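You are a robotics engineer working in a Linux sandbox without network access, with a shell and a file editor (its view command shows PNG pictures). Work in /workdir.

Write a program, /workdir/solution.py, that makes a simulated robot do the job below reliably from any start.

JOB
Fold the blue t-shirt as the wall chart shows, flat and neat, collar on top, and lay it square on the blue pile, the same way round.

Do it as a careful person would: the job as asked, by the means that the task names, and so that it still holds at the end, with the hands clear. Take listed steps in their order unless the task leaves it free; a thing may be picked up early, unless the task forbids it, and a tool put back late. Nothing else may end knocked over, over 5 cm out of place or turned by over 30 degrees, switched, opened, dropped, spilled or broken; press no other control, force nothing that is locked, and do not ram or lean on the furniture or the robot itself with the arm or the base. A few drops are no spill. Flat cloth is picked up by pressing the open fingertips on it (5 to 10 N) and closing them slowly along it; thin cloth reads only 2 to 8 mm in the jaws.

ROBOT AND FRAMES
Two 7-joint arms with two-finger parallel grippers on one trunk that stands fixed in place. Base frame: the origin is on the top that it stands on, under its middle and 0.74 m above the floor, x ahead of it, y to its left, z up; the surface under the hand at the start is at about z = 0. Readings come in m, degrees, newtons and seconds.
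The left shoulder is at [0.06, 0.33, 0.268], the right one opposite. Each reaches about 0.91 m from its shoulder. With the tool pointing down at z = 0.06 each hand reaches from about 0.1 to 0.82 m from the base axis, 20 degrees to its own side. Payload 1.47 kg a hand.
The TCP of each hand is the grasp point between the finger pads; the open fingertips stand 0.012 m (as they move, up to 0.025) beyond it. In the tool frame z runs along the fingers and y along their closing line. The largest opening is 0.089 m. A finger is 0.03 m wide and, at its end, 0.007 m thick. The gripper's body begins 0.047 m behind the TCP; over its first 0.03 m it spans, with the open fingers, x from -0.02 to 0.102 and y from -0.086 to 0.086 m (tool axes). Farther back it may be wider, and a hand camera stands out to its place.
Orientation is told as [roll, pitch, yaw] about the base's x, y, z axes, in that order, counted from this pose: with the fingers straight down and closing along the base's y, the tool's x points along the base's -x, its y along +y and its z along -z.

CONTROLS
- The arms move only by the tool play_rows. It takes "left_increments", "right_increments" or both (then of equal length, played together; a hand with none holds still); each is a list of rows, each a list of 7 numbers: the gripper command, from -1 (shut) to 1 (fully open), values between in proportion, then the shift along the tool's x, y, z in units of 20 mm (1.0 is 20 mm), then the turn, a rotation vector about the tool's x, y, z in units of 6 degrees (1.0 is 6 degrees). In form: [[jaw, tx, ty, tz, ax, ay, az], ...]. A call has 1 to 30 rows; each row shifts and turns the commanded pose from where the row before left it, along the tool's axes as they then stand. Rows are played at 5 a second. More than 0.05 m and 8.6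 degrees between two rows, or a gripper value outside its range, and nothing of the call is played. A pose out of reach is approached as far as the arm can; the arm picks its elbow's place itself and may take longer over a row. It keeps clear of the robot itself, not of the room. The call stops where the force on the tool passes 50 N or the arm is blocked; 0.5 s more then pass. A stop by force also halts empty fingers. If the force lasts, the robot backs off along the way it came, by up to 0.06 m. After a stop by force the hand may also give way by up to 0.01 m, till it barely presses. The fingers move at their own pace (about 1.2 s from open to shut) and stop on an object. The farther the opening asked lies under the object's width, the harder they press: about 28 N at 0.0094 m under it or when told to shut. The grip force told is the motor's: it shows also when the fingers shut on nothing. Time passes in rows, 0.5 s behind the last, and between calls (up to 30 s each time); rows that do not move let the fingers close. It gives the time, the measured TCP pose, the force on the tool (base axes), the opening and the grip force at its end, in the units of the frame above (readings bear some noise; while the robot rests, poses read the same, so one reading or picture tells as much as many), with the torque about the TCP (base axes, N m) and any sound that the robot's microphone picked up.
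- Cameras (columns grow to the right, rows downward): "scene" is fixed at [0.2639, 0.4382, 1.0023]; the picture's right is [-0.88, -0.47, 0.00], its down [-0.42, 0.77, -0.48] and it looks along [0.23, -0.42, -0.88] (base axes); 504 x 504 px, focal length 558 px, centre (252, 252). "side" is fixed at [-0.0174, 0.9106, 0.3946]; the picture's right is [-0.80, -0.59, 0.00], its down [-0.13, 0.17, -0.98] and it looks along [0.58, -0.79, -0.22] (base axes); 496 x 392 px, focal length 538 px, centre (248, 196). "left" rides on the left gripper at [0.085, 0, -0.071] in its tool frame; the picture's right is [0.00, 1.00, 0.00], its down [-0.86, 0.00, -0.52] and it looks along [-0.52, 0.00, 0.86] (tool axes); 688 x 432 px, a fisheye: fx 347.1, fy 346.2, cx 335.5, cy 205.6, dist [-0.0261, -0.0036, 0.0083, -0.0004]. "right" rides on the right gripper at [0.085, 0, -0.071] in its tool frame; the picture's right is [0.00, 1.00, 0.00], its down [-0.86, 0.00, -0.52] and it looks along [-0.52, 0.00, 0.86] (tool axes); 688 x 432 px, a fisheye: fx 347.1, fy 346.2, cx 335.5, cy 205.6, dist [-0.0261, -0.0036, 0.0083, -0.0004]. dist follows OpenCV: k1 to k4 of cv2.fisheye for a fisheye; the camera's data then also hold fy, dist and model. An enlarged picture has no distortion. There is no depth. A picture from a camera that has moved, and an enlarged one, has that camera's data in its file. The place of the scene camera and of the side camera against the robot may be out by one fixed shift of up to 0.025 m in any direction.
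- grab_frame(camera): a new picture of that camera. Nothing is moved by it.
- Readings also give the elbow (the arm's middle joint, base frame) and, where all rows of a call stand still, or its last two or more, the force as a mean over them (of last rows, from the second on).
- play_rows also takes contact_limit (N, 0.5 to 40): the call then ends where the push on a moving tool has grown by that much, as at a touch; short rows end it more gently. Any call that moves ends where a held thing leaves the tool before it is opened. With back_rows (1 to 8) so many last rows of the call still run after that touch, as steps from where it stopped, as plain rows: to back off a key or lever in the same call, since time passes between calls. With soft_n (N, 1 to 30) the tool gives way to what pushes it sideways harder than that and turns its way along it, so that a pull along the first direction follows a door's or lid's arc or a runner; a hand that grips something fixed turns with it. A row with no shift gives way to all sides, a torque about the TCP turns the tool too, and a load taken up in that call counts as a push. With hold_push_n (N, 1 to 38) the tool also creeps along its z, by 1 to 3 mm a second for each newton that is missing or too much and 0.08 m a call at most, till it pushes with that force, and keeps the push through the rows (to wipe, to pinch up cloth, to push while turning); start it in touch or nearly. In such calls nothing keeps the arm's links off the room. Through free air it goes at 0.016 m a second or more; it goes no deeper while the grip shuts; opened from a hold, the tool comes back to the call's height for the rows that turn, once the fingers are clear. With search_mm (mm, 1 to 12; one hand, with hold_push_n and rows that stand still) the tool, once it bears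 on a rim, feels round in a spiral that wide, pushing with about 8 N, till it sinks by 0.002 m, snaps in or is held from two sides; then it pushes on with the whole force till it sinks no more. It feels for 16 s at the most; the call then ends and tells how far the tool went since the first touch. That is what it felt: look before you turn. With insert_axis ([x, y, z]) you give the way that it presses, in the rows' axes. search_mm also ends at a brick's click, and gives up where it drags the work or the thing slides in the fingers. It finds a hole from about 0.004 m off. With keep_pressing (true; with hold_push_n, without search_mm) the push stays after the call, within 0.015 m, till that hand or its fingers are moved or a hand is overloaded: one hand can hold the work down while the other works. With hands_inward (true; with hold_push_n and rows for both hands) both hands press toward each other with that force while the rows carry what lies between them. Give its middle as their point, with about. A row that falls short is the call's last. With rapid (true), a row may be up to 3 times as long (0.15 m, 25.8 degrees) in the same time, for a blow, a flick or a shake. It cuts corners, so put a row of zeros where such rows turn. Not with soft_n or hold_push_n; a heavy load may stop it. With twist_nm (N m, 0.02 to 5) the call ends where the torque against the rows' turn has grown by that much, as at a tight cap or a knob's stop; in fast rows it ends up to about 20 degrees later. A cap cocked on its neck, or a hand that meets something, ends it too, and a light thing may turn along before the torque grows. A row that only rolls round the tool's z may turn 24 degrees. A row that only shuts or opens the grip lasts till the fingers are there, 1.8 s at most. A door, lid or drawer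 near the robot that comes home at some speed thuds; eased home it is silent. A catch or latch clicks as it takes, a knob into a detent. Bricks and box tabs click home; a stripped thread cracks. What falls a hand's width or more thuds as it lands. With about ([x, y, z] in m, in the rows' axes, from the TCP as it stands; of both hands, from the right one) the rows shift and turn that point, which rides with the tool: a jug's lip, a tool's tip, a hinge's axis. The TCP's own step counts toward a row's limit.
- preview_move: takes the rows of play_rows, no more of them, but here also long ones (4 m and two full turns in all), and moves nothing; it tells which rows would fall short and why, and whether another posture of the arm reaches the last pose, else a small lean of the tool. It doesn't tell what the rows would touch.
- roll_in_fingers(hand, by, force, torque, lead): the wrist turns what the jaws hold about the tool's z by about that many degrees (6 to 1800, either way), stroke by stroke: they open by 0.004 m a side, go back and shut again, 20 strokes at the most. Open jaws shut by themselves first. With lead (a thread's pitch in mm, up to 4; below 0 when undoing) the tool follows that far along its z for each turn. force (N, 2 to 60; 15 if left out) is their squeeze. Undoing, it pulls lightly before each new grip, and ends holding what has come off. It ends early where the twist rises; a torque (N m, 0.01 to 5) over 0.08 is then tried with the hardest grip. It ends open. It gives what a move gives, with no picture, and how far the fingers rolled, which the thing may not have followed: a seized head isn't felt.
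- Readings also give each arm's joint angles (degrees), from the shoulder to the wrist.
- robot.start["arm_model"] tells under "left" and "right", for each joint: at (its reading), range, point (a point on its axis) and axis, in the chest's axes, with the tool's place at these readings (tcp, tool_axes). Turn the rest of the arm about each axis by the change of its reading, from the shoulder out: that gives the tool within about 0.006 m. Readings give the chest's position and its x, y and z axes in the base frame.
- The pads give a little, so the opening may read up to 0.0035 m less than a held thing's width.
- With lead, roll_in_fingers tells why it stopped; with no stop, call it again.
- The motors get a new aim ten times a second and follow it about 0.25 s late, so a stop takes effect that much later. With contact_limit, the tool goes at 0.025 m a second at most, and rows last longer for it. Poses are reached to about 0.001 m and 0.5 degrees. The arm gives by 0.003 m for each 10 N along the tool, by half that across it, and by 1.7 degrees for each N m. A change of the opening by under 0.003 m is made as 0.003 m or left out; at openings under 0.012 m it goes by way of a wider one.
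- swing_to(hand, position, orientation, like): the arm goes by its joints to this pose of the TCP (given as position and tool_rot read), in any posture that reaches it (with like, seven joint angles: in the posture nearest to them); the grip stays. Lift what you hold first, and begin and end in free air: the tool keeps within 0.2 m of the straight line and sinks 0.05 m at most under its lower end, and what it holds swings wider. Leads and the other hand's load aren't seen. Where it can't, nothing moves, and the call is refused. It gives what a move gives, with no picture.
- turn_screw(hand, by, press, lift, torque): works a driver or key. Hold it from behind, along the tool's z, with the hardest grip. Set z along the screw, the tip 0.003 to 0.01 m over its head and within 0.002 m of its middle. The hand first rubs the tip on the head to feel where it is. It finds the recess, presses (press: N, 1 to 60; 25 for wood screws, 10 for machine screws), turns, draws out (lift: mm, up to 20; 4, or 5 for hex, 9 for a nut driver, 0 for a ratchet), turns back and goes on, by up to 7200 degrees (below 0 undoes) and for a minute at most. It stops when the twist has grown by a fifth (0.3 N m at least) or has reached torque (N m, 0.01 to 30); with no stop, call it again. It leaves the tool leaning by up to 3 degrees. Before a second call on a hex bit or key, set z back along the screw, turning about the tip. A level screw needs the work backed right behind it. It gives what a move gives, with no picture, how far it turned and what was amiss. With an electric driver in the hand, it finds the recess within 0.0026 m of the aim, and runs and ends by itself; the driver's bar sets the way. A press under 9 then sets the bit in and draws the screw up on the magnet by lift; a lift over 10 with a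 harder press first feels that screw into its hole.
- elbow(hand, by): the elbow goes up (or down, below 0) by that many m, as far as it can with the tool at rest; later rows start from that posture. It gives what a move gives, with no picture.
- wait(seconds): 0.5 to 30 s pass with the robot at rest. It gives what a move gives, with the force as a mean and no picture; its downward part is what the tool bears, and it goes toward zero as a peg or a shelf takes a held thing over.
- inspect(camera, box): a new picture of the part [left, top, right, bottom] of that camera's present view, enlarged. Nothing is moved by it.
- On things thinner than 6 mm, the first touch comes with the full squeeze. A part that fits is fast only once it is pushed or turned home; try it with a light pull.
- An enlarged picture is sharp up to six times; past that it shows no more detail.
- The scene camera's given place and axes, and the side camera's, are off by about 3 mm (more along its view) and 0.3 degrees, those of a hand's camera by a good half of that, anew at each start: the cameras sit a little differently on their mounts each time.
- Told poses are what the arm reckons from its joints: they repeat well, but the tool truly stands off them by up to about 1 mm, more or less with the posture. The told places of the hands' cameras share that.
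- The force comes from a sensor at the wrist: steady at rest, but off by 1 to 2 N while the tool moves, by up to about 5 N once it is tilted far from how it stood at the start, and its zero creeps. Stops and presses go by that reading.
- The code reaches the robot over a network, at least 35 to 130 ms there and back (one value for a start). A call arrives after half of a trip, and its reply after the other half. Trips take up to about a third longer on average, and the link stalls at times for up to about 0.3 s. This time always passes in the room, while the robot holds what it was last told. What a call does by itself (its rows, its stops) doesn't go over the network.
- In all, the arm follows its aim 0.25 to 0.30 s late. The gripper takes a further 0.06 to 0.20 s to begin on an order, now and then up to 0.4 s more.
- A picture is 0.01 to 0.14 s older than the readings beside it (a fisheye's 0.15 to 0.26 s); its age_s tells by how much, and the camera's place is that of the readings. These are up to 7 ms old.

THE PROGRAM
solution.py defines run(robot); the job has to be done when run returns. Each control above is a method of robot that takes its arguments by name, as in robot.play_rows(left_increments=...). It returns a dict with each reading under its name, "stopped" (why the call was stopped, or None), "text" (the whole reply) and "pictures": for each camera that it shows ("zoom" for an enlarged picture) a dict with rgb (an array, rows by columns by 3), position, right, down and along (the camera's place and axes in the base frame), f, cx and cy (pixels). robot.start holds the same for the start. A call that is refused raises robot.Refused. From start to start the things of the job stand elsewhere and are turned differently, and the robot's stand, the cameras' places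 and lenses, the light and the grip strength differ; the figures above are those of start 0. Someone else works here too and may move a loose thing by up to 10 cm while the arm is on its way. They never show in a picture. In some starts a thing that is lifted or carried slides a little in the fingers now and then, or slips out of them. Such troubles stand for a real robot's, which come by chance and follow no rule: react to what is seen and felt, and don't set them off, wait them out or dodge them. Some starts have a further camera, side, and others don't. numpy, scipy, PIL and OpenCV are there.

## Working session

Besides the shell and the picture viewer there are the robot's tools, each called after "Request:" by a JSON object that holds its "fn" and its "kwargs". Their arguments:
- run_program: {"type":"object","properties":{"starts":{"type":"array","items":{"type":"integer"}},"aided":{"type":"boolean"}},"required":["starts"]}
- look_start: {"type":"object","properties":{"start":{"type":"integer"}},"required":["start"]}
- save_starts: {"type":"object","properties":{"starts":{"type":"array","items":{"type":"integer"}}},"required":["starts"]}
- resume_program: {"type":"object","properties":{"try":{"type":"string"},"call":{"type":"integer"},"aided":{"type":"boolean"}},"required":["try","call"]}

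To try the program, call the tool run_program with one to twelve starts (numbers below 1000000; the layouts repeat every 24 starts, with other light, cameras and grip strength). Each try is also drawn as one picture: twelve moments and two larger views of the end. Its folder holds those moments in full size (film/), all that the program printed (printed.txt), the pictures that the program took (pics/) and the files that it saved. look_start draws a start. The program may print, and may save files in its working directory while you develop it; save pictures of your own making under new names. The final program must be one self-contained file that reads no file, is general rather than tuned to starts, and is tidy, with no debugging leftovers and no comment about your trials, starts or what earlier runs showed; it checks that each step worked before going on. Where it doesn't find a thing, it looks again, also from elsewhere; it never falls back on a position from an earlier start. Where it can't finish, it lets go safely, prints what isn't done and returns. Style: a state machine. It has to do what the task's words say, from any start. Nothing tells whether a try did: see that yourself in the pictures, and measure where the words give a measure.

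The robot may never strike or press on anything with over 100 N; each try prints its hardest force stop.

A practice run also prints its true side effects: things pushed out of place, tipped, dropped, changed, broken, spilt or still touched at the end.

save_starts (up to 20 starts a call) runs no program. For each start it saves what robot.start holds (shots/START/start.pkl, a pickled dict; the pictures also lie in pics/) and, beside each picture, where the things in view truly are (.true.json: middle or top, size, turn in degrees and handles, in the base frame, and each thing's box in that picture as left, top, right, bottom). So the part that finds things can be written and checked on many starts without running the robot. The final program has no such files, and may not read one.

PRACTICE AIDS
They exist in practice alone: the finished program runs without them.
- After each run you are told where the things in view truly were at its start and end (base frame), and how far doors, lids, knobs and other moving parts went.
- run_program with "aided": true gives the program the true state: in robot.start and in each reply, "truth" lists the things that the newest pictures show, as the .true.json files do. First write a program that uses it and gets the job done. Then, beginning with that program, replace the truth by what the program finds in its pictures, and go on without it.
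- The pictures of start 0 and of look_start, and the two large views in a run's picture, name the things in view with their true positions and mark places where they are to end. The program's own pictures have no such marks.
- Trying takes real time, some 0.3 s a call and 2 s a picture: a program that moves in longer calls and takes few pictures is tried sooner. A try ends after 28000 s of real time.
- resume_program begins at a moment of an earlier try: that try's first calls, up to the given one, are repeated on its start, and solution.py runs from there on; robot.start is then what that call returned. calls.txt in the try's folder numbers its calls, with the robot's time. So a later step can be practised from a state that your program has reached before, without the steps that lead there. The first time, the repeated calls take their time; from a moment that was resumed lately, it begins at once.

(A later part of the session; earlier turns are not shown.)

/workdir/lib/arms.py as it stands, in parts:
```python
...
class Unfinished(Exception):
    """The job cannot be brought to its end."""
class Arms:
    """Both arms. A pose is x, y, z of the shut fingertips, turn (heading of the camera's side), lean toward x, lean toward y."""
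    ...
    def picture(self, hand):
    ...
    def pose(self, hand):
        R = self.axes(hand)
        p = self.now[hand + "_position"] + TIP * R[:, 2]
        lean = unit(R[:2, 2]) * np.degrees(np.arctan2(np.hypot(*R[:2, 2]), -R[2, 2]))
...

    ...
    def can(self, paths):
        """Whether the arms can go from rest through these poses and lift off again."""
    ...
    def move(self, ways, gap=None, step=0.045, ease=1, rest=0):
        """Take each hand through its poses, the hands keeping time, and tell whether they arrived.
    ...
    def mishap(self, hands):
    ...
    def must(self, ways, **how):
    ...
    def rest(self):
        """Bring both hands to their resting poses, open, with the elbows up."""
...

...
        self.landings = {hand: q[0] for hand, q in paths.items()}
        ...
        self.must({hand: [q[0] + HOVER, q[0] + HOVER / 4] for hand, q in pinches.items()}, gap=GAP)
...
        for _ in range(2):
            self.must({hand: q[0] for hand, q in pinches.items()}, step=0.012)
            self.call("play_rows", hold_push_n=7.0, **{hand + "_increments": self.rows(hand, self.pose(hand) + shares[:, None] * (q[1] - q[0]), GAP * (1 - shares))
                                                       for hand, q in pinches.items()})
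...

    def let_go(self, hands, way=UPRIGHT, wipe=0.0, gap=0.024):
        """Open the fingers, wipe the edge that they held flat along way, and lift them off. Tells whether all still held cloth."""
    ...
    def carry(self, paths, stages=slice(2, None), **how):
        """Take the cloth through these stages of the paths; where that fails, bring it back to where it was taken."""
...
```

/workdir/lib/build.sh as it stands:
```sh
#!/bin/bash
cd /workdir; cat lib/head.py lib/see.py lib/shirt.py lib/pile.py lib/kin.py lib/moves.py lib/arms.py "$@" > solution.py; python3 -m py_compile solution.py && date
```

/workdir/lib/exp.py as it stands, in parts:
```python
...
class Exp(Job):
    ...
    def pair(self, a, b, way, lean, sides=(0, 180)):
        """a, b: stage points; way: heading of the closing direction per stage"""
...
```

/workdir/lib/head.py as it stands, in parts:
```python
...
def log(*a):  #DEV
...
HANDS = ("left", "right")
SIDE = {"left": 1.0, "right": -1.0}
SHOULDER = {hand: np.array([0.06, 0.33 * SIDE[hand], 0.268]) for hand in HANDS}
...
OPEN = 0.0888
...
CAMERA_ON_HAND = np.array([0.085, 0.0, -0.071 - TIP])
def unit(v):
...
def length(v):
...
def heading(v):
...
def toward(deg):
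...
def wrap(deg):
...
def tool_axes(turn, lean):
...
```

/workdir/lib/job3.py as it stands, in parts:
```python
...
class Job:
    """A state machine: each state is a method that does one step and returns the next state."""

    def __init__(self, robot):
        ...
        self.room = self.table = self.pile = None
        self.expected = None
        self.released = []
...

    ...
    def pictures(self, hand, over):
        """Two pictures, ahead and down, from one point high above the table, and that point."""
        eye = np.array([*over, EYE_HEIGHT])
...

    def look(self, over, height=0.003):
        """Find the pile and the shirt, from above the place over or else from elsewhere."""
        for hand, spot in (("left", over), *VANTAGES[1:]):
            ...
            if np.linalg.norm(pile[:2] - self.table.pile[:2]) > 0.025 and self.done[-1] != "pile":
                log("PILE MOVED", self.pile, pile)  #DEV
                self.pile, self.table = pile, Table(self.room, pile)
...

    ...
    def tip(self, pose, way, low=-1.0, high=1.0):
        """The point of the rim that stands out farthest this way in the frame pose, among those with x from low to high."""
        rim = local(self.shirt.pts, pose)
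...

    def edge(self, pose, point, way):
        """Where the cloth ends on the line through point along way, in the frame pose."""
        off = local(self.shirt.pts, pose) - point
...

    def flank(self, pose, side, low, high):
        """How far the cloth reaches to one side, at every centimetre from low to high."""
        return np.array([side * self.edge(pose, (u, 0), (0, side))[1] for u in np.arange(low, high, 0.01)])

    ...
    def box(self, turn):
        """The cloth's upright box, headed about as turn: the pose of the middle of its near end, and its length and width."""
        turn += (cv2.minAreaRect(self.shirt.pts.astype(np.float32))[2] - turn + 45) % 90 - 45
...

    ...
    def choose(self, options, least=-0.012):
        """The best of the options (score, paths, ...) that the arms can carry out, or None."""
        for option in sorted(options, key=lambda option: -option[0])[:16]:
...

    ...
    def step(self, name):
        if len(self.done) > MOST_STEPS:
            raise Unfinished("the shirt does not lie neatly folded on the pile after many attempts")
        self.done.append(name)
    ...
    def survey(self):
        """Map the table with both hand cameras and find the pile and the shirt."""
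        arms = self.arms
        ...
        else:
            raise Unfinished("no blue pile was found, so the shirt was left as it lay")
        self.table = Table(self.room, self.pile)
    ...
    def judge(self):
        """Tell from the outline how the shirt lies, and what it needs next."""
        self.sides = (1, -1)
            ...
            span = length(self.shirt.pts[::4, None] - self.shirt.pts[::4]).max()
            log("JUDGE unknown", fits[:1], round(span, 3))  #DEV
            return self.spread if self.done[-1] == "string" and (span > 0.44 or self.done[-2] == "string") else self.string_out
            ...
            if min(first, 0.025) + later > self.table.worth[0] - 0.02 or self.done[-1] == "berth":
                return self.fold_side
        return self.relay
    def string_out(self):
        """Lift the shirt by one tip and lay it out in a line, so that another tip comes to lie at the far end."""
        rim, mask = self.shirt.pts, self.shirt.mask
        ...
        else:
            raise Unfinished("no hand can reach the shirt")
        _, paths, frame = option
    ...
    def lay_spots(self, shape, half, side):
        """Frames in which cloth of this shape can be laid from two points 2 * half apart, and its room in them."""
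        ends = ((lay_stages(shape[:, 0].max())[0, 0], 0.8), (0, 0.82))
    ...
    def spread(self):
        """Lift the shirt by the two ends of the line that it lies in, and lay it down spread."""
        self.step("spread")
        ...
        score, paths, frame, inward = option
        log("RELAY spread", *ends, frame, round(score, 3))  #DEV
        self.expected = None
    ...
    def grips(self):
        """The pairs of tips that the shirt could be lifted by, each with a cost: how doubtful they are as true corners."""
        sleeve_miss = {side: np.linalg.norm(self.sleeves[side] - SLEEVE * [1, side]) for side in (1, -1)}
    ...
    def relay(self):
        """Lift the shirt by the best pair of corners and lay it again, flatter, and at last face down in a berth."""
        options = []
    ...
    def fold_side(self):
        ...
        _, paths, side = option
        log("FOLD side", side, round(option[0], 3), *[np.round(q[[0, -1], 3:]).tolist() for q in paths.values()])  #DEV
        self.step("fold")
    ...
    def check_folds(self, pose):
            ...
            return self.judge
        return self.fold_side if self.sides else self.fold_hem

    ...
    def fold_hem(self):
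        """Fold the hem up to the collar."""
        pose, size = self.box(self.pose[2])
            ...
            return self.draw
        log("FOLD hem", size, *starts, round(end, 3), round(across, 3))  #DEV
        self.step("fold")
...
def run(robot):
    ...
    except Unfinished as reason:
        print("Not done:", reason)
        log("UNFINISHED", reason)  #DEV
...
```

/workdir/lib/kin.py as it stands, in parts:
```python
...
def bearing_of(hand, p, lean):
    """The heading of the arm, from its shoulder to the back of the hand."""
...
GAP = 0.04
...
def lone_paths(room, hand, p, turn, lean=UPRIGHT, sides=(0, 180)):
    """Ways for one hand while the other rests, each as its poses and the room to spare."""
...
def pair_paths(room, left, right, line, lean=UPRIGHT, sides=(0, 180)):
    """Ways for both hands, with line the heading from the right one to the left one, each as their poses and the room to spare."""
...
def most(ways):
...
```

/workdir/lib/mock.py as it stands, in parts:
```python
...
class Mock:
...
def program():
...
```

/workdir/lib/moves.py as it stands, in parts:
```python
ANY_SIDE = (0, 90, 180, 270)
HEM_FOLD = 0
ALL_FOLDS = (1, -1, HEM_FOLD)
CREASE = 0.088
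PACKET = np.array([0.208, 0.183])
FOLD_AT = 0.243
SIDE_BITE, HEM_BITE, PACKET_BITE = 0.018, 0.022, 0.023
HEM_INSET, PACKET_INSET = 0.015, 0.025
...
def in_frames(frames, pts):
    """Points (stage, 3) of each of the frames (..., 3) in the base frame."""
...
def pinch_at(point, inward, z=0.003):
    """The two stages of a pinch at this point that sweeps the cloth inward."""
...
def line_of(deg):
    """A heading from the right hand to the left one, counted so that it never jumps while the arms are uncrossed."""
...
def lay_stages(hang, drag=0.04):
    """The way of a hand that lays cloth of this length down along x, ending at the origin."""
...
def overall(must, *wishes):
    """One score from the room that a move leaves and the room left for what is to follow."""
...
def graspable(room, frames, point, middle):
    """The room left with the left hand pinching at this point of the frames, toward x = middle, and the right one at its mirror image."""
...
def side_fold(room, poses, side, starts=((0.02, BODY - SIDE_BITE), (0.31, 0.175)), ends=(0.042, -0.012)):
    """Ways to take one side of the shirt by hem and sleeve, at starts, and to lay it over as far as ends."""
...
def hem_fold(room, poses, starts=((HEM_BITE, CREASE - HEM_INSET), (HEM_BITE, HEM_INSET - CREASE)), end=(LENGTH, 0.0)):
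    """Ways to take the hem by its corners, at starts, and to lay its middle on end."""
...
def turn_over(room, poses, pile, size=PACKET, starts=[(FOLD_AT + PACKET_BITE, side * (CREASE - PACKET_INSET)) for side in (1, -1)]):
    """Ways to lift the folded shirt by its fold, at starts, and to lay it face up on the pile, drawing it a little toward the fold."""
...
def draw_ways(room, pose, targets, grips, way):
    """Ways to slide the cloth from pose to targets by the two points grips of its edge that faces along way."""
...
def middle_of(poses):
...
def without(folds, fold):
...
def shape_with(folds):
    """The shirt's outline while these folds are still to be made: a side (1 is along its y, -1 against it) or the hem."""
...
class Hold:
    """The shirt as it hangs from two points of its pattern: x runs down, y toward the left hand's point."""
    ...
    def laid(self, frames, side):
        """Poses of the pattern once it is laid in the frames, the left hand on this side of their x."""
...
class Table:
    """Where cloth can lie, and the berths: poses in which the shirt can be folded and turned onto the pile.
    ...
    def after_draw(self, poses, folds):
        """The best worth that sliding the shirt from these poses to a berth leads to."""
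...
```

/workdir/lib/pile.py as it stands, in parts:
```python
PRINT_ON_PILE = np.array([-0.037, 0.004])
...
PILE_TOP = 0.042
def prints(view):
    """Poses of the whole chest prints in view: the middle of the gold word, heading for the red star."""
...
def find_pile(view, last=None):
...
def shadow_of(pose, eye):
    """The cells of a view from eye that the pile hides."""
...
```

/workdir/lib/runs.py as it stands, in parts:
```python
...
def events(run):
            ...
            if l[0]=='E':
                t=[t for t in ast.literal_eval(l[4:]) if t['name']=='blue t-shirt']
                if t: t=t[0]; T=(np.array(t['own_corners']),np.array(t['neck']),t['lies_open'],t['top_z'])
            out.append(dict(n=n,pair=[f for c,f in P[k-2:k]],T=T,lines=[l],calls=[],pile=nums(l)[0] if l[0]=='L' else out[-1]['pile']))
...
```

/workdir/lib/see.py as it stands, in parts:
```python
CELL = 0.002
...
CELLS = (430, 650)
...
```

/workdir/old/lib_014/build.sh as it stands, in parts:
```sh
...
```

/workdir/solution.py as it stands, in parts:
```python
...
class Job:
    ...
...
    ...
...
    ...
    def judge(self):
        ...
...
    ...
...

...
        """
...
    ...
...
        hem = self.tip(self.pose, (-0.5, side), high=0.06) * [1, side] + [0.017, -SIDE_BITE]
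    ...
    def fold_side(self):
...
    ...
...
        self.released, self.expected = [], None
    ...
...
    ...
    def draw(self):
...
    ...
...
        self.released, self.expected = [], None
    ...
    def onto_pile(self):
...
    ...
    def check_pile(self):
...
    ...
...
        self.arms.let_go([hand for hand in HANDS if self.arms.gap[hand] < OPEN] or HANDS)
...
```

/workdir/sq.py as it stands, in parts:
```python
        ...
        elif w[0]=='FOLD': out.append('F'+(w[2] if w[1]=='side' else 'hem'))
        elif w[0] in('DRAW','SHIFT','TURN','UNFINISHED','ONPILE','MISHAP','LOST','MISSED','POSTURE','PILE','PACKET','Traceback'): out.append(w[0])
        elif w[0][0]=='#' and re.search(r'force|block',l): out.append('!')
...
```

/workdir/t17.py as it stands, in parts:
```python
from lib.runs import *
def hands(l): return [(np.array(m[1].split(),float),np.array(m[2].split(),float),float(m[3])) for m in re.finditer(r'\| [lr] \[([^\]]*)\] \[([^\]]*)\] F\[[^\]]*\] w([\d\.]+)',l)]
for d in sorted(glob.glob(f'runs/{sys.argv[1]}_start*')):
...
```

```bash
cd /workdir; cat > lib/job4.py <<'EOF'


MOST_STEPS = 24
EYE_HEIGHT = 0.56
VANTAGES = (("left", (0.34, 0.18)), ("right", (0.34, -0.18)), ("left", (0.45, 0.35)), ("right", (0.5, -0.05)))
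CLOTH_HEIGHTS = (0.01, 0.006, 0.006, 0.003)
CREASES = np.array([0.089, 0.086])


class Job:
    """A state machine: each state is a method that does one step and returns the next state."""

    def __init__(self, robot):
        self.arms = Arms(robot)
        self.room = self.table = self.pile = None
        self.expected = None
        self.released = []
        self.done = [None, None]
        self.scores = []
        self.folds = ALL_FOLDS

    # Looking

    def pictures(self, hand, over):
        """Two pictures, ahead and down, from one point high above the table, and that point."""
        eye = np.array([*over, EYE_HEIGHT])
        if self.room is not None:
            near = length(GRID - SHOULDER[hand][:2])[..., 0] < 0.46
            spots = GRID[near & (self.room.from_tall > 0.13) & (GRID[..., 0] > 0.28) & (SIDE[hand] * GRID[..., 1] > 0.03)]
            if len(spots):
                eye[:2] = spots[np.argmin(length(spots - eye[:2]))]
        self.arms.rest()
        pictures = []
        for lean in (36, 8):
            self.arms.move({hand: [*(eye - tool_axes(0, (lean, 0)) @ CAMERA_ON_HAND), 0, lean, 0]}, rest=1)
            pictures.append(self.arms.picture(hand))
        self.arms.rest()
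        return pictures, np.array(pictures[-1]["position"])

    def follow_pile(self, pictures):
        self.pile = find_pile(View(pictures, PILE_TOP - 0.002), self.pile)
        if np.linalg.norm(self.pile[:2] - self.table.pile[:2]) > 0.025:
            log("PILE MOVED", self.table.pile, self.pile)  #DEV
            self.table = Table(self.room, self.pile)

    def look(self, over):
        """Find the pile and the shirt, from above the place over or else from elsewhere."""
        for hand, spot in (("left", over), *VANTAGES[1:]):
            pictures, eye = self.pictures(hand, spot)
            if self.done[-1] != "pile":
                self.follow_pile(pictures)
            self.view, self.hidden = View(pictures, CLOTH_HEIGHTS[len(self.folds)]), shadow_of(self.pile, eye)
            found = pieces(ndimage.binary_opening(self.view.cloth & ~self.hidden & (self.room.from_tall > -0.03)))
            if found and area(found[0]) > 0.004:
                break
        else:
            found = [filled(placed(rectangle(FOLDED - 0.04), self.pile))]
        self.shirt = Outline(found[0])
        self.note()  #DEV

    def note(self):  #DEV
        T = [t for t in self.arms.now.get('truth', []) if t['name'] == 'blue t-shirt']  #DEV
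        log("LOOK", self.arms.n, "pile", self.pile, "area", round(self.shirt.area, 4), *([T[0]['own_corners'], T[0]['neck'], T[0]['lies_open'], T[0]['top_z']] if T else []))  #DEV

    def tip(self, pose, way, low=-1.0, high=1.0):
        """The point of the rim that stands out farthest this way in the frame pose, among those with x from low to high."""
        rim = local(self.shirt.pts, pose)
        return rim[np.argmax(rim @ unit(way) - ((rim[:, 0] < low) | (rim[:, 0] > high)))]

    def edge(self, pose, point, way):
        """Where the cloth ends on the line through point along way, in the frame pose."""
        off = local(self.shirt.pts, pose) - point
        return point + np.multiply(way, (off @ way)[np.argmax(off @ way - 10 * np.maximum(np.abs(off @ turned(way, 90)) - 0.004, 0))])

    def flank(self, pose, side, low, high):
        """How far the cloth reaches to one side, at every centimetre from low to high."""
        return np.array([side * self.edge(pose, (u, 0), (0, side))[1] for u in np.arange(low, high, 0.01)])

    def inward(self, point):
        return unit(GRID[self.shirt.mask & (length(GRID - point)[..., 0] < 0.035)].mean(0) - point)

    def box(self, turn):
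        """The cloth's upright box, headed about as turn: the pose of the middle of its near end, and its length and width."""
        turn += (cv2.minAreaRect(self.shirt.pts.astype(np.float32))[2] - turn + 45) % 90 - 45
        low, high = np.percentile(local(self.shirt.pts, [0, 0, turn]), [1, 99], axis=0)
        pose = np.array([*turned([low[0], 0], turn), turn])
        left, right = (np.median(self.flank(pose, side, 0.02, max(high[0] - low[0] - 0.05, 0.03))) for side in (1, -1))
        return np.array([*placed((0, (left - right) / 2), pose), turn]), np.array([high[0] - low[0], left + right])

    def on_pile(self, point):
        return bool(np.all(np.abs(local(point, self.pile)) < FOLDED / 2))

    # Choosing and doing

    def choose(self, options, least=-0.5):
        """The best of the options (score, paths, ...) that the arms can carry out, or None."""
        for option in sorted(options, key=lambda option: -option[0])[:16]:
            if option[0] > least and self.arms.can(option[1]):
                return option
        return None

    def choose_way(self, ways):
        option = self.choose([(spare, paths) for paths, spare in ways], -0.008)
        log("   way", np.round(most(ways), 3), option and (np.round(option[0], 3), *[np.round(q[[0, -1], 3:]).tolist() for q in option[1].values()]))  #DEV
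        return option and option[1]

    def step(self, name):
        if len(self.done) > MOST_STEPS:
            raise Unfinished("the shirt does not lie neatly folded on the pile after many attempts")
        self.done.append(name)

    def transfer(self, paths, legs, way, wipe, gap=0.024):
        """Take the cloth, carry it through the legs (stages, ease, step) of the paths and let go; tells whether it stayed in the hands."""
        self.arms.take(paths)
        for stages, ease, step in legs:
            self.arms.carry(paths, stages, ease=ease, step=step)
        del self.room.barred[:1]
        self.released = [q[-1, :2] for q in paths.values()]
        return self.arms.let_go(paths, way, wipe, gap)

    def lay(self, paths, frame):
        self.folds = ALL_FOLDS
        self.transfer(paths, [(slice(2, 4), 5, 0.045), (slice(4, None), 3, 0.04)], -toward(frame[2]), 0.02 * (len(paths) - 1))
        self.look(placed((0.2, 0), frame))

    def check(self):
        """The state that tests the shirt, by the folds made so far."""
        return self.judge if self.folds == ALL_FOLDS else self.check_folds if self.folds else self.check_packet

    def prospect(self, poses, folds):
        return np.maximum(self.table.worth(poses, folds), self.table.after_draw(poses, folds))

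    # States: finding the shirt and getting it flat

    def survey(self):
        """Map the table with both hand cameras and find the pile and the shirt."""
        bare, blue = np.zeros((2, *CELLS), bool)
        for count, (hand, spot) in enumerate(VANTAGES):
            pictures, eye = self.pictures(hand, spot)
            view = View(pictures)
            bare |= view.bare
            blue |= view.cloth & grown(view.bare & (length(GRID - eye[:2])[..., 0] < 0.33), 0.12)
            self.room = Room(bare, blue)
            self.pile = find_pile(View(pictures, PILE_TOP - 0.002), self.pile)
            if count and self.pile is not None:
                break
        else:
            raise Unfinished("no blue pile was found, so the shirt was left as it lay")
        self.table = Table(self.room, self.pile)
        self.look(VANTAGES[0][1])
        return self.judge

    def judge(self):
        """Tell from the outline how the shirt lies, and what it needs next."""
        self.folds = ALL_FOLDS
        fits = self.shirt.find(SHIRT) if self.shirt.area > 0.065 else []
        score, self.pose = fits[0] if fits else (0.0, None)
        self.scores.append((self.done[-1], score))
        if score < 0.245:
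            span = length(self.shirt.pts[::4, None] - self.shirt.pts[::4]).max()
            log("JUDGE unknown", fits[:1], round(span, 3))  #DEV
            return self.spread if self.done[-1] == "string" and (span > 0.44 or self.done[-2] == "string") else self.string_out
        ink = local(GRID[self.shirt.mask & (self.view.gold | self.view.red)], self.pose)
        on_chest = np.all(np.abs(ink - WORD - [0.015, 0]) < [0.055, 0.06], 1).sum()
        self.face_up = bool(on_chest > 40 and on_chest > 0.7 * len(ink))
        self.sure = len(ink) > 40 or score > 0.68
        if not self.sure and self.expected is not None and abs(wrap(self.expected[0][2] - self.pose[2])) < 45:
            self.face_up, self.sure = self.expected[1], True
        self.hems = {side: self.tip(self.pose, (-1, side)) for side in (1, -1)}
        self.sleeves = {side: self.tip(self.pose, (0.2, side), low=0.22) for side in (1, -1)}
        self.hem_miss = {side: np.linalg.norm(self.hems[side] - HEM * [1, side]) for side in (1, -1)}
        match, (u, v) = self.shirt.match(SHIRT, self.pose, 0.012), SHIRT.pts.T
        parts = [match[part].mean() for part in (u < 0.004, (u < 0.23) & (v > 0.15), (u < 0.23) & (v < -0.15), u > 0.405)]
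        reach = min(abs(self.sleeves[side][1]) for side in (1, -1))
        tries = sum(name in ("hem", "berth") for name in self.done[-4:-1])
        log("JUDGE", round(score, 2), self.pose, "up" if self.face_up else "down", self.sure, len(ink), "parts", np.round(parts, 2), "hems", *self.hems.values(), "sleeves", *self.sleeves.values())  #DEV
        flat = min(parts) > 0.7 - 0.08 * tries and max(self.hem_miss.values()) < 0.035 and reach > (0.175 if tries < 2 else 0.15)
        if flat and not self.face_up:
            shortfall = self.table.berths[ALL_FOLDS][1][0] - self.prospect(self.pose, ALL_FOLDS)
            log("   shortfall", round(shortfall, 3))  #DEV
            if shortfall < 0.025 or self.done[-1] in ("berth", "draw"):
                return self.fold_side
        return self.relay

    def string_out(self):
        """Lift the shirt by one tip and lay it out in a line, so that another tip comes to lie at the far end."""
        rim, mask = self.shirt.pts, self.shirt.mask
        sharp = 1 - ndimage.gaussian_filter(mask.astype(np.float32), 0.014 / CELL)[cell(rim)]
        sharp += 0.6 * length(rim - self.shirt.middle)[:, 0] - 0.3 * (distance_to(self.hidden)[cell(rim)] < 0.04) - 0.3 * (self.room.from_tall[cell(rim)] < 0.07)
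        if self.released:
            sharp += 4 * np.min([length(rim - point)[:, 0] for point in self.released], 0)
        self.step("string")
        stages = lay_stages(0.5, 0.01)
        shape = [(0, -0.03), (0.25, -0.08), (0.5, -0.05), (0.5, 0.05), (0.25, 0.08), (0, 0.03)]
        spots = {hand: self.table.spots(shape, -SIDE[hand] * np.arange(30, 151, 10.0), [(hand, stages[0, :2], 0.7), (hand, (0, 0), 0.74)]) for hand in HANDS}
        for _ in range(8):
            tip = rim[np.argmax(sharp)]
            inward = self.inward(tip)
            point = tip + 0.02 * inward
            pinch = pinch_at(point, (0, 0), PILE_TOP + 0.04) if self.on_pile(point) else pinch_at(point, inward, 0.005)
            first = np.array([*pinch, [*self.shirt.middle, 0.28]])
            options = []
            for hand, (frames, fit) in spots.items():
                p = np.concatenate([np.broadcast_to(first, (len(frames), 3, 3)), in_frames(frames, stages)], 1)
                bearing = bearing_of(hand, p, np.zeros(p.shape[:-1] + (2,)))
                turn = heading(inward) + 90 + (bearing - bearing[:, 1:2]) * (np.arange(6) > 1)
                again = graspable(self.room, np.c_[frames[:, :2] + 0.24 * toward(frames[:, 2]), frames[:, 2] + 90], (0, SIDE[hand] * 0.23), 0.0)
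                for paths, spare in lone_paths(self.room, hand, p, turn, sides=ANY_SIDE):
                    score = overall(spare, fit, again) - 3e-5 * np.abs(np.abs(frames[:, 2]) - 90) + 0.002 * SIDE[hand]
                    options += [(score[k], {hand: paths[hand][k]}, frames[k]) for k in np.argsort(-score)[[0, len(score) // 8]]]
            if option := self.choose(options):
                break
            sharp[length(rim - tip)[:, 0] < 0.05] -= 10
        else:
            raise Unfinished("no hand can reach the shirt")
        _, paths, frame = option
        log("STRING", *paths, tip, frame, round(option[0], 3))  #DEV
        self.expected = None
        self.lay(paths, frame)
        return self.judge

    def can_take(self, ends, inward):
        left, right = (np.array(pinch_at(end, way)) for end, way in zip(ends, inward))
        return most(pair_paths(self.room, left, right, np.full(2, line_of(heading(ends[0] - ends[1]))), sides=ANY_SIDE)) > 0.003

    def lay_spots(self, shape, half, side):
        """Frames in which cloth of this shape can be laid from two points 2 * half apart, and its room in them."""
        ends = ((lay_stages(shape[:, 0].max())[0, 0], 0.8), (0, 0.82))
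        reached = [(hand, (x, side * SIDE[hand] * half), far) for hand in HANDS for x, far in ends]
        return self.table.spots(shape * [1, side], np.arange(0, 201, 10.0) - 90 * side, reached, keep=8)

    def lay_options(self, ends, inward, hang, side, frames, *wishes, crosswise=0.0):
        """Ways to lift the cloth by two ends and draw it down flat in one of the frames, the left hand on this side of its x.

        crosswise is the toll for each hand that shuts along the line between the hands.
        """
        half, middle, line = np.linalg.norm(ends[0] - ends[1]) / 2, ends.mean(0), line_of(heading(ends[0] - ends[1]))
        first = [[*middle, 0.003], [*middle, 0.003], [*(middle + 0.7 * (self.shirt.middle - middle)), 0.6 * hang]]
        middles = np.concatenate([np.broadcast_to(first, (len(frames), 3, 3)), in_frames(frames, lay_stages(hang))], 1)
        lines = line + (line_of(frames[:, 2:] + 90 * side) - line) * [0, 0, 0.3, 1, 1, 1]
        out = np.dstack([toward(lines) * half, 0 * lines])
        left, right = middles + out, middles - out
        for p, way in zip((left, right), inward):
            p[:, 0, :2] -= way * GAP / 2
        tail = self.room.from_loose[cell(in_frames(frames, [(hang + 0.06, y, 0) for y in (-0.15, 0, 0.15)]))].min(-1) + 0.015
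        options = []
        for paths, spare in pair_paths(self.room, left, right, lines, sides=ANY_SIDE):
            score = overall(spare, tail, *wishes) - 3e-5 * np.abs(lines[:, -1] - 90)
            score -= crosswise * sum(np.abs(np.sin(np.radians(q[:, 1, 3] - line))) for q in paths.values())
            options += [(score[k], {hand: q[k] for hand, q in paths.items()}, frames[k]) for k in np.argsort(-score)[[0, len(score) // 16]]]
        return sorted(options, key=lambda option: -option[0])[:5]

    def spread(self):
        """Lift the shirt by the two ends of the line that it lies in, and lay it down spread."""
        rim = self.shirt.pts[::2]
        tips = rim[list(np.unravel_index(np.argmax(length(rim[:, None] - rim)), (len(rim), len(rim))))]
        inward = np.array([self.inward(tip) for tip in tips])
        ends = tips + 0.02 * inward
        half = np.linalg.norm(tips[0] - tips[1]) / 2
        shape = np.array([(-0.02, -half), (0.31, -0.14), (0.31, 0.14), (-0.02, half)])
        options = [option for order in ([0, 1], [1, 0]) if self.can_take(ends[order], inward[order]) for side in (1, -1)
                   for option in self.lay_options(ends[order], inward[order], 0.31, side, *self.lay_spots(shape, half, side))]
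        if not (option := self.choose(options)):
            return self.string_out
        score, paths, frame = option
        log("RELAY spread", *ends, frame, round(score, 3))  #DEV
        self.step("spread")
        self.expected = None
        self.lay(paths, frame)
        return self.judge

    def grips(self):
        """The pairs of tips that the shirt could be lifted by, each with a cost: how doubtful they are as true corners."""
        sleeve_miss = {side: np.linalg.norm(self.sleeves[side] - SLEEVE * [1, side]) for side in (1, -1)}
        hem_span = np.linalg.norm(self.hems[1] - self.hems[-1])
        pairs = [(1.5 * sum(self.hem_miss.values()) - 0.07 + 0.1 * (not 0.28 < hem_span < 0.34), "hem", self.hems[1], self.hems[-1]),
                 (0.5 * sum(sleeve_miss.values()), "top", self.sleeves[1], self.sleeves[-1])]
        pairs += [(self.hem_miss[side] + 0.5 * sleeve_miss[side] + 0.02, "side", self.hems[side], self.sleeves[side]) for side in (1, -1)]
        recent = self.scores[-5:]
        vain = [name.replace("berth", "hem") for (_, before), (name, after) in zip(recent, recent[1:]) if name and after < min(before + 0.04, 0.6)]
        pairs = [(cost + 0.04 * (name == self.done[-1]) + 0.1 * vain.count(name), name, placed([a, b], self.pose)) for cost, name, a, b in pairs if np.linalg.norm(a - b) > 0.18]
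        return sorted(pairs, key=lambda pair: pair[0]) if len(vain) < 4 else []

    def relay(self):
        """Lift the shirt by the best pair of corners and lay it again, flatter, and at last face down in a berth."""
        berths, worth = self.table.berths[ALL_FOLDS]
        options = []
        for cost, name, tips in self.grips():
            if options and -cost < max(option[0] for option in options) - 0.03:
                break
            inward = np.array([self.inward(tip) for tip in tips])
            ends = tips + 0.024 * inward
            for order in ([0, 1], [1, 0]):
                if not self.can_take(ends[order], inward[order]):
                    continue
                hold = Hold(*local(ends[order], self.pose))
                shape = np.maximum(hold(shape_with(ALL_FOLDS) if name == "hem" else WHOLE), [-0.02, -1])
                for side in (1, -1):
                    face_up = self.face_up != (hold.sense * side < 0)
                    final = name == "hem" and not face_up and (hold.across[1] > 0) == self.face_up
                    if final:
                        frames, wishes = hold.frames(berths, side), [worth - worth[0] + 0.03] * 2
                    else:
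                        frames, fit = self.lay_spots(shape, np.linalg.norm(ends[0] - ends[1]) / 2, side)
                        corner = (0.017, (BODY - 0.017) * (1 if face_up else -1))
                        wishes = fit, np.maximum(graspable(self.room, hold.laid(frames, side), corner, BODY), -0.08)
                    toll = cost + 0.04 + (name == "hem" and not final) * (0.05 + 0.1 * self.done[-4:].count("hem"))
                    found = self.lay_options(ends[order], inward[order], shape[:, 0].max(), side, frames, *wishes, crosswise=0.015 * (name == "hem"))
                    log("   option", name, order[0], side, final, round(cost, 3), round(found[0][0] - toll, 3), found[0][2])  #DEV
                    options += [(score - toll, paths, frame, "berth" if final else name, (hold.laid(frame, side), face_up)) for score, paths, frame in found]
        if not (option := self.choose(options)):
            self.scores.clear()
            return self.string_out
        score, paths, frame, name, expected = option
        log("RELAY", name, paths["left"][1, :2], paths["right"][1, :2], frame, round(score, 3), "expect", expected, "turns", *[np.round(q[[0, -1], 3:]).tolist() for q in paths.values()])  #DEV
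        self.step(name)
        self.expected = expected if self.sure else None
        self.lay(paths, frame)
        return self.judge

    # States: folding

    def side_options(self, side):
        """Ways to take one side by hem and sleeve and to lay it over, so that the shirt gets the pile's width."""
        hem = self.tip(self.pose, (-0.5, side), high=0.06) * [1, side] + [0.017, -SIDE_BITE]
        sleeve = self.tip(self.pose, (0, side), 0.27, 0.35) * [1, side] - [0, SIDE_BITE + 0.004]
        creases = CREASES + 0.006
        if -side not in self.folds:
            made = [np.median(self.flank(self.pose, -side, low, low + 0.1)) for low in (0.02, 0.26)]
            creases = CREASES - 0.002 + np.clip(0.6 * (CREASES - made), -0.006, 0.006)
        for v in np.arange(sleeve[1], min(sleeve[1], 0.165) - 0.001, -0.01):
            ends = 2 * creases - [BODY - SIDE_BITE, min(sleeve[1], v + 0.02)] - 0.004
            ways = side_fold(self.room, self.pose, side, (hem, (sleeve[0], v)), ends)
            if most(ways) > 0.005:
                break
        onward = self.prospect(self.pose, without(self.folds, side))
        log("   side", side, hem, sleeve, round(v, 3), creases, np.round([most(ways), onward], 3))  #DEV
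        return [(spare + onward, paths, side) for paths, spare in ways if spare > -0.005]

    def fold_side(self):
        """Fold one side in with its sleeve."""
        option = self.choose([option for side in without(self.folds, HEM_FOLD) for option in self.side_options(side)], -np.inf)
        if not option:
            return self.draw
        _, paths, side = option
        log("FOLD side", side, round(option[0], 3), *[np.round(q[[0, -1], 3:]).tolist() for q in paths.values()])  #DEV
        self.step("fold")
        self.transfer(paths, [(slice(2, None), 2, 0.03)], toward(self.pose[2] - 90 * side), 0.025, gap=0.028)
        self.folds = without(self.folds, side)
        self.look(middle_of(self.pose))
        return self.check_folds

    def check_folds(self):
        """Find the partly folded shirt near its last pose; go on with it if the sides folded so far lie straight along their creases."""
        self.released, self.expected = [], None
        was = self.pose  #DEV
        open_sides = without(self.folds, HEM_FOLD)
        pattern = Pattern(shape_with(self.folds)[1:])
        fits = [self.shirt.settle(pattern, self.pose + [dx, dy, 0]) for dx in (-0.02, 0, 0.02) for dy in (-0.02, 0, 0.02)]
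        self.pose = max(fits, key=lambda fit: self.shirt.score(pattern, fit))
        if open_sides:
            self.pose = self.shirt.settle(pattern, self.pose, open_sides[0] * pattern.pts[:, 1] > 0.01 - CREASE)
        flanks = [self.flank(self.pose, side, 0.02, 0.385) for side in (1, -1) if side not in self.folds]
        size = self.box(self.pose[2])[1]
        log("CHECK", self.folds, self.pose, "moved", local(self.pose[:2], was), size, round(float(self.shirt.score(pattern, self.pose)), 2), *[np.round(f[::4] * 1000).astype(int) for f in flanks])  #DEV
        if np.abs(np.array(flanks) - CREASE).max() > 0.024 or size[0] < LENGTH - 0.04 or not open_sides and abs(size[1] - PACKET[1]) > 0.02:
            return self.judge
        return self.fold_side if open_sides else self.fold_hem

    def leading_edges(self):
        """The ways that the shirt can be drawn, each with two points on whose lines along that way it is taken."""
        wide = {side: BODY - 0.017 if side in self.folds else CREASE - (HEM_INSET if self.folds else PACKET_INSET) for side in (1, -1)}
        edges = [((-1, 0), [(0.3, wide[1]), (0.3, -wide[-1])])]
        if not self.folds:
            return edges + [((0, side), [(FOLD_AT + 0.17, 0), (FOLD_AT + 0.022, 0)]) for side in (1, -1)]
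        edges += [((1, 0), [(0.3, min(wide[1], 0.11)), (0.3, -min(wide[-1], 0.11))])]
        return edges + [((0, side), [(0.31 if side in self.folds else 0.35, 0), (0.02, 0)]) for side in (1, -1)]

    def draw(self):
        """Slide the shirt, by its leading edge, to where the next step can be made."""
        give_up = self.relay if self.folds == ALL_FOLDS else self.string_out
        if self.done[-3:] == ["draw"] * 3:
            return give_up
        shape, middle = shape_with(self.folds), np.array([LENGTH / 2, 0])
        pivot = (shape.min(0) + shape.max(0)) / 2 * [1, 0]
        far, aside, turn = (v.ravel() for v in np.meshgrid(np.arange(0.03, 0.25, 0.03), np.arange(-45, 46, 15.0), np.arange(-30, 31, 7.5)))
        options = []
        for way, points in self.leading_edges():
            shifts = far[:, None] * toward(heading(way) + aside)
            moves = shifts[:, None] + turned(shape - pivot, turn[:, None]) - (shape - pivot)
            targets = np.c_[placed(pivot + shifts - turned(pivot, turn), self.pose), self.pose[2] + turn]
            good = np.all(moves @ way > 0.5 * length(moves)[..., 0], 1) & (self.table.fit(shape, targets) > min(self.table.fit(shape, self.pose), 0) - 0.01)
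            if not good.any():
                continue
            grips = [self.edge(self.pose, point, way) - np.multiply(way, HEM_BITE) for point in points]
            toll = 0.02 * far + 1e-4 * (np.abs(turn) + np.abs(aside) / 3) + 0.005 * (way[0] > 0)
            worth = self.prospect(targets[good], self.folds) - toll[good]
            for paths, spare in draw_ways(self.room, self.pose, targets[good], grips, way):
                score = worth + 0.2 * np.minimum(spare, 0.02) - (spare < 0)
                options += [(score[k], {hand: q[k] for hand, q in paths.items()}, targets[good][k], way) for k in np.argsort(-score)[[0, len(score) // 8]]]
        if not (option := self.choose(options)):
            return give_up
        score, paths, target, way = option
        log("DRAW", way, self.pose, target, round(score, 3))  #DEV
        self.step("draw")
        self.transfer(paths, [(slice(2, None), 2, 0.025)], turned(way, target[2]), 0.022)
        self.pose, self.expected = target, (target, False)
        self.look(placed(pivot, target))
        return self.check()

    def fold_hem(self):
        """Fold the hem up to the collar."""
        pose, size = self.box(self.pose[2])
        starts = [self.edge(pose, (0, side * (np.median(self.flank(pose, side, 0.015, 0.06)) - HEM_INSET)), (-1, 0)) + [HEM_BITE, 0] for side in (1, -1)]
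        across = np.subtract(*(np.median(self.flank(pose, side, size[0] - 0.12, size[0] - 0.05)) for side in (1, -1))) / 2
        end = np.clip(2 * size[0] - LENGTH, size[0] - 0.012, size[0] + 0.003)
        if not (paths := self.choose_way(hem_fold(self.room, pose, starts, (end, across)))):
            return self.draw
        log("FOLD hem", size, *starts, round(end, 3), round(across, 3))  #DEV
        self.step("fold")
        self.transfer(paths, [(slice(2, None), 2, 0.035)], toward(pose[2]), 0.025, gap=0.02)
        self.pose, self.folds = pose, ()
        self.look(placed((FOLD_AT + PACKET[0] / 2, 0), pose))
        return self.check_packet

    def check_packet(self):
        """Find the folded shirt; go on with it if it is square and of the right size."""
        self.released, self.expected = [], None
        fold, self.size = self.box(self.pose[2])
        out = np.max(np.abs(local(self.shirt.pts, fold) - [self.size[0] / 2, 0]) - self.size / 2)
        fill = self.shirt.area / self.size.prod()
        log("PACKET", fold, "at", local(fold[:2], self.pose), self.size, "out", round(out, 3), "fill", round(fill, 3))  #DEV
        self.pose = np.array([*placed((-FOLD_AT, 0), fold), fold[2]])
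        if np.abs(self.size - PACKET).max() > 0.02 or out > 0.014 or fill < 0.88 or self.on_pile(self.shirt.middle):
            return self.judge
        return self.onto_pile

    def onto_pile(self):
        """Turn the folded shirt over onto the pile."""
        self.follow_pile(self.pictures("right", self.pile[:2])[0])
        starts = [self.edge(self.pose, (FOLD_AT, side * (self.size[1] / 2 - PACKET_INSET)), (-1, 0)) + [PACKET_BITE, 0] for side in (1, -1)]
        if not (paths := self.choose_way(turn_over(self.room, self.pose, self.pile, self.size, starts))):
            return self.draw
        log("TURN", self.pose, self.pile)  #DEV
        self.step("pile")
        if self.transfer(paths, [(slice(2, None), 4, 0.048)], -toward(self.pile[2]), 0.008, gap=0.022):
            return self.check_pile
        self.look(self.shirt.middle)
        return self.check_packet

    def check_pile(self):
        """Measure how the shirt lies on the pile; if it is off, take it down to fold it anew."""
        view = View(self.pictures("right", self.pile[:2])[0], PILE_TOP + 0.016)
        offs = [np.r_[local(pose[:2], self.pile) - PRINT_ON_PILE, wrap(pose[2] - self.pile[2])] for pose in prints(view)]
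        rim = local(Outline(pieces(view.cloth & (length(GRID - self.pile[:2])[..., 0] < 0.25))[0]).pts, self.pile)
        log("END", [t for t in self.arms.now.get('truth', []) if 't-shirt' in t['name']])  #DEV
        log("ONPILE", offs, rim.min(0), rim.max(0))  #DEV
        return None  #DEV
        if any(np.all(np.abs(off) < [0.02, 0.02, 7]) for off in offs) and np.max(np.abs(rim) - FOLDED / 2) < 0.02:
            return None
        self.look(self.pile[:2])
        return self.string_out

    def recover(self, faults):
        """Let go of whatever is held and look anew; the next step keeps clear of the grips that went wrong."""
        self.arms.let_go([hand for hand in HANDS if self.arms.gap[hand] < OPEN] or HANDS)
        self.room.barred += faults
        self.released = []
        self.look(self.shirt.middle)
        self.step("recover")
        return self.check()


def run(robot):
    job = Job(robot)
    state = job.survey
    try:
        while state:
            try:
                state = state()
            except Mishap as mishap:
                log("MISHAP", mishap)  #DEV
                state = job.recover(mishap.args)
    except Unfinished as reason:
        print("Not done:", reason)
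        log("UNFINISHED", reason)  #DEV
    except Exception: import traceback; log(traceback.format_exc()); raise  #DEV
EOF
python3 - <<'EOF'
import re
s=open('/workdir/lib/arms.py').read()
s=s.replace('''    def take(self, paths, sink=0.0):
        """Land the open fingers at the first pose of each path, press on the cloth, up to sink lower, and shut them on the way to the second."""''','''    def take(self, paths):
        """Land the open fingers at the first pose of each path, press on the cloth, and shut them on the way to the second."""''')
s=s.replace('''        shut = np.linspace(0, 1, 6)
        for _ in range(2):
            self.must({hand: q[0] for hand, q in pinches.items()}, step=0.012)
            shares = np.r_[np.zeros(2 + int(sink / 0.0025)), shut]
''','''        aloft = max(q[1, 2] for q in pinches.values()) > PILE_TOP
        shares = np.r_[np.zeros(16 if aloft else 2), np.linspace(0, 1, 6)]
        for _ in range(2):
            self.must({hand: q[0] for hand, q in pinches.items()}, step=0.012)
''')
open('/workdir/lib/arms.py','w').write(s)
EOF
cat > t6.py <<'EOF'
import sys,os,time
from lib.mock import *
from lib.dev import *
def test(n):
    P=program(); S={}
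    look=P.Job.look
    def mylook(self,over,*a):
        f1=sys._getframe(1); f2=f1.f_back; last=self.done[-1]; name=f1.f_code.co_name; S['ink']=None
        if name=='lay':
            fr=f1.f_locals['frame']
            if last=='string': poly=placed([(-0.02,-0.02),(0.25,-0.07),(0.44,-0.03),(0.46,0.0),(0.25,0.07),(-0.02,0.02)],fr)
            elif last=='spread':
                h=Hold(np.array([0.02,0.14]),np.array([0.32,-0.225])); q=h(resample(WHOLE,0.01))
                if h(np.array([[LENGTH,0]]))[0,0]<0: q[:,0]*=-1
                q[:,0]=np.maximum(q[:,0],-0.01); poly=placed(q*[1,1 if n%2 else -1],fr)
            else:
                pose,up=f2.f_locals['expected']; pose=pose+[.005,-.004,1.5]
                poly=placed(shape_with(ALL_FOLDS) if last in('hem','berth') else np.minimum(WHOLE,[0.33,1]) if last=='top' else WHOLE,pose)
                if up: S['ink']=pose
        elif name in('fold_side','draw','fold_hem'): poly=placed(shape_with(self.folds),self.pose)
        else: poly=S.get('poly')
        S['poly']=poly
        look(self,over,*a)
        if S['ink'] is not None: self.view.gold=filled(placed(rectangle([.05,.09])+WORD,S['ink']))
    P.Job.look=mylook
    if os.path.exists('log.txt'): os.remove('log.txt')
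    t=time.time(); M=Mock(n,lambda M:S['poly'])
    try: P.run(M)
    except Exception: pass
    print('=====',n,round(time.time()-t),'s',round(M.t),'sim')
    L=[l for l in open('log.txt') if not l.startswith(('#','LOOK','END'))]
    if len(sys.argv)==2: print(''.join(re.sub(' +',' ',l)[:200].rstrip()+'\n' for l in L[:70]))
    else:
        out=[]
        for l in L:
            w=l.split(); g=re.findall(r'\[[^\]]*\]',l)
            if not w: continue
            if w[0]=='STRING': out.append('str')
            elif w[0]=='RELAY': out.append(w[1]+(g[2] if w[1]=='berth' else ''))
            elif w[0]=='FOLD': out.append(' '.join(w[1:4 if w[1]=='side' else 2]))
            elif w[0] in('DRAW','SHIFT'): out.append(l.strip())
            elif w[0] in('TURN','UNFINISHED','ONPILE'): out.append(w[0])
            elif w[0] in('Traceback',): out.append(''.join(L[-5:]))
        print(re.sub(' +',' ',' | '.join(out[:22])).replace('0.','.'),flush=True)
d=f'/tmp/mock{os.getpid()}'; os.makedirs(d,exist_ok=True); os.chdir(d)
for n in sys.argv[1:]: test(int(n))
EOF
lib/build.sh lib/job4.py && python3 t6.py 3
```

```text
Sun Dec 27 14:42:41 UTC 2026
===== 3 73 s 237 sim
BERTHS () 1000 [ 0.52 0.43 250. ] -0.000 | [ 0.7 0.15 180. ] -0.000 | [ 0.52 0.39 250. ] -0.001 |
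BERTHS (0,) 1000 [ 0.54 0.15 200. ] -0.000 | [ 0.62 0.03 170. ] -0.004 | [ 0.52 0.03 160. ] -0.037 |
BERTHS (1, 0) 1000 [ 0.62 0.11 170. ] -0.004 | [ 0.58 0.15 170. ] -0.009 | [ 0.56 0.09 150. ] -0.026 |
BERTHS (-1, 0) 995 [ 0.58 0.15 200. ] -0.000 | [ 0.62 0.07 180. ] -0.005 | [ 0.48 0.13 210. ] -0.022 |
BERTHS (1, -1, 0) 1000 [ 0.56 0.15 180. ] -0.009 | [ 0.62 0.11 170. ] -0.020 | [ 0.52 0.07 170. ] -0.039 |
PILE MOVED [ 0.306 -0.205 28.755] [ 0.305 -0.179 29.049]
BERTHS () 1000 [ 0.66 0.17 190. ] -0.000 | [ 0.7 0.05 170. ] -0.000 | [ 0.58 0.35 220. ] -0.008 |
BERTHS (0,) 1000 [ 0.54 0.15 200. ] -0.001 | [ 0.62 0.09 180. ] -0.008 | [ 0.52 0.01 160. ] -0.039 |
BERTHS (1, 0) 1000 [ 0.58 0.19 180. ] -0.008 | [ 0.58 0.17 180. ] -0.010 | [ 0.56 0.03 130. ] -0.032 |
BERTHS (-1, 0) 949 [ 0.54 0.15 200. ] -0.001 | [ 0.56 0.09 180. ] -0.008 | [ 0.48 -0.01 130. ] -0.033 |
BERTHS (1, -1, 0) 993 [ 0.54 0.15 180. ] -0.015 | [ 0.6 0.05 150. ] -0.029 | [ 0.38 -0.01 70. ] -0.058 |
JUDGE unknown [] 0.234
STRING left [0.469 0.258] [ 0.38 0.45 -80. ] 0.041
JUDGE unknown [] 0.475
RELAY spread [0.447 0.019] [0.38 0.451] [ 0.58 0.17 180. ] 0.039
JUDGE 0.6 [ 0.685 0.029 140.597] down False 0 parts [0.08 0.99 0. 1. ] hems [0.005 0.155] [ 0.32 -0.238] sleeves [0.321 0.242] [ 0.324 -0.239]
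 option top 1 1 False 0.006 -0.017 [ 0.26 0.29 -40. ]
 option top 1 -1 False 0.006 -0.012 [ 0.56 0.11 160. ]
 option side 0 1 False 0.027 -0.054 [ 0.24 0.31 -40. ]
 option side 0 -1 False 0.027 -0.059 [ 0.58 0.09 150. ]
 option side 1 1 False 0.027 -0.06 [ 0.18 0.15 10. ]
 option side 1 -1 False 0.027 -0.049 [ 0.62 0.09 150. ]
RELAY top [0.572 0.4 ] [0.301 0.061] [ 0.56 0.11 160. ] -0.012 expect (array([ 0.259, 0.217, -19.215]), np.True_) turns [[51.0, 0.0, 0.0], [70.0, 0.0, 0.0]] [[51.0, 0.0, 0.0], [70.0, 0.0, 0.0]]
JUDGE 0.67 [ 0.264 0.213 -17.759] up True 1212 parts [1. 1. 1. 0.] hems [0.002 0.154] [ 0.001 -0.154] sleeves [0.318 0.241] [ 0.317 -0.242]
 option hem 0 1 False -0.06 -0.004 [ 0.22 0.13 10. ]
 option hem 0 -1 True -0.06 0.052 [ 0.561 0.113 170.11 ]
RELAY berth [0.325 0.338] [0.24 0.076] [ 0.561 0.113 170.11 ] 0.052 expect (array([ 0.58, 0.11, 170. ]), np.False_) turns [[72.0, -2.0, -6.0], [80.0, 0.0, 0.0]] [[72.0, 0.0, 0.0], [80.0, 0.0, 0.0]]
JUDGE 0.84 [ 0.585 0.106 171.472] down True 0 parts [1. 1. 1. 1.] hems [0.003 0.156] [ 0.003 -0.154] sleeves [0.321 0.204] [ 0.324 -0.203]
 shortfall 0.016
 side 1 [0.022 0.139] [0.319 0.182] 0.182 [0.095 0.092] [ 0.04 -0.022]
 side -1 [0.022 0.137] [0.32 0.181] 0.171 [0.095 0.092] [-0.008 -0.022]
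FOLD side 1 0.018 [[-9.0, 0.0, 0.0], [-9.0, 0.0, 0.0]] [[-9.0, 0.0, 0.0], [-9.0, 0.0, 0.0]]
CHECK (-1, 0) [ 0.584 0.105 171.63 ] moved [0. 0.001] [0.428 0.246] 0.95 [85 85 85 86 85 86 85 85 85 84]
 side -1 [0.022 0.138] [0.32 0.182] 0.172 [0.089 0.085] [-0.019 -0.009]
DRAW (-1, 0) [ 0.584 0.105 171.63 ] [ 0.608 0.086 171.63 ] -0.005
CHECK (-1, 0) [ 0.608 0.085 171.845] moved [-0. 0.001] [0.429 0.246] 0.95 [86 85 85 85 86 86 85 85 85 85]
 side -1 [0.023 0.138] [0.319 0.182] 0.182 [0.089 0.085] [ 0.011 -0.007]
FOLD side -1 0.004 [[-8.0, 0.0, 0.0], [-8.0, 0.0, 0.0]] [[-8.0, 18.0, -3.0], [-8.0, 0.0, 0.0]]
CHECK (0,) [ 0.607 0.085 171.71 ] moved [0. 0.001] [0.429 0.174] 0.96 [87 87 87 87 87 88 88 87 86 87] [87 87 87 87 87 87 87 87 88 87]
 way 0.026 (np.float64(0.026), [[82.0, -9.0, -13.0], [82.0, -23.0, -7.0]], [[82.0, -5.0, 15.0], [82.0, 2.0, 14.0]])
FOLD hem [0.429 0.174] [0.022 0.072] [ 0.023 -0.072] 0.423 -0.0
PACKET [ 0.364 0.12 171.721] at [0.244 0. ] [0.206 0.18 ] out 0.001 fill 0.988
PILE MOVED [ 0.305 -0.179 29.049] [ 0.303 -0.206 28.859]
BERTHS () 1000 [ 0.68 0.15 180. ] -0.000 | [ 0.74 0.09 170. ] -0.000 | [ 0.58 0.37 230. ] -0.001 |
BERTHS (0,) 1000 [ 0.58 0.15 200. ] -0.000 | [ 0.62 0.03 170. ] -0.004 | [ 0.58 -0.03 150. ] -0.037 |
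BERTHS (1, 0) 1000 [ 0.62 0.11 170. ] -0.004 | [ 0.56 0.11 160. ] -0.009 | [ 0.58 0.09 150. ] -0.026 |
BERTHS (-1, 0) 994 [ 0.56 0.15 200. ] -0.000 | [ 0.64 0.05 180. ] -0.005 | [ 0.5 0.05 160. ] -0.022 |
BERTHS (1, -1, 0) 1000 [ 0.56 0.15 180. ] -0.009 | [ 0.56 0.09 170. ] -0.020 | [ 0.52 0.17 180. ] -0.040 |
 way 0.017 (np.float64(0.017), [[-98.0, -2.0, -14.0], [-61.0, 7.0, -12.0]], [[-98.0, 2.0, 14.0], [-61.0, -11.0, 13.0]])
TURN [ 0.605 0.085 171.721] [ 0.303 -0.206 28.859]
ONPILE [array([ 0.001, -0.002, 0.264])] [-0.101 -0.084] [0.111 0.095]
```

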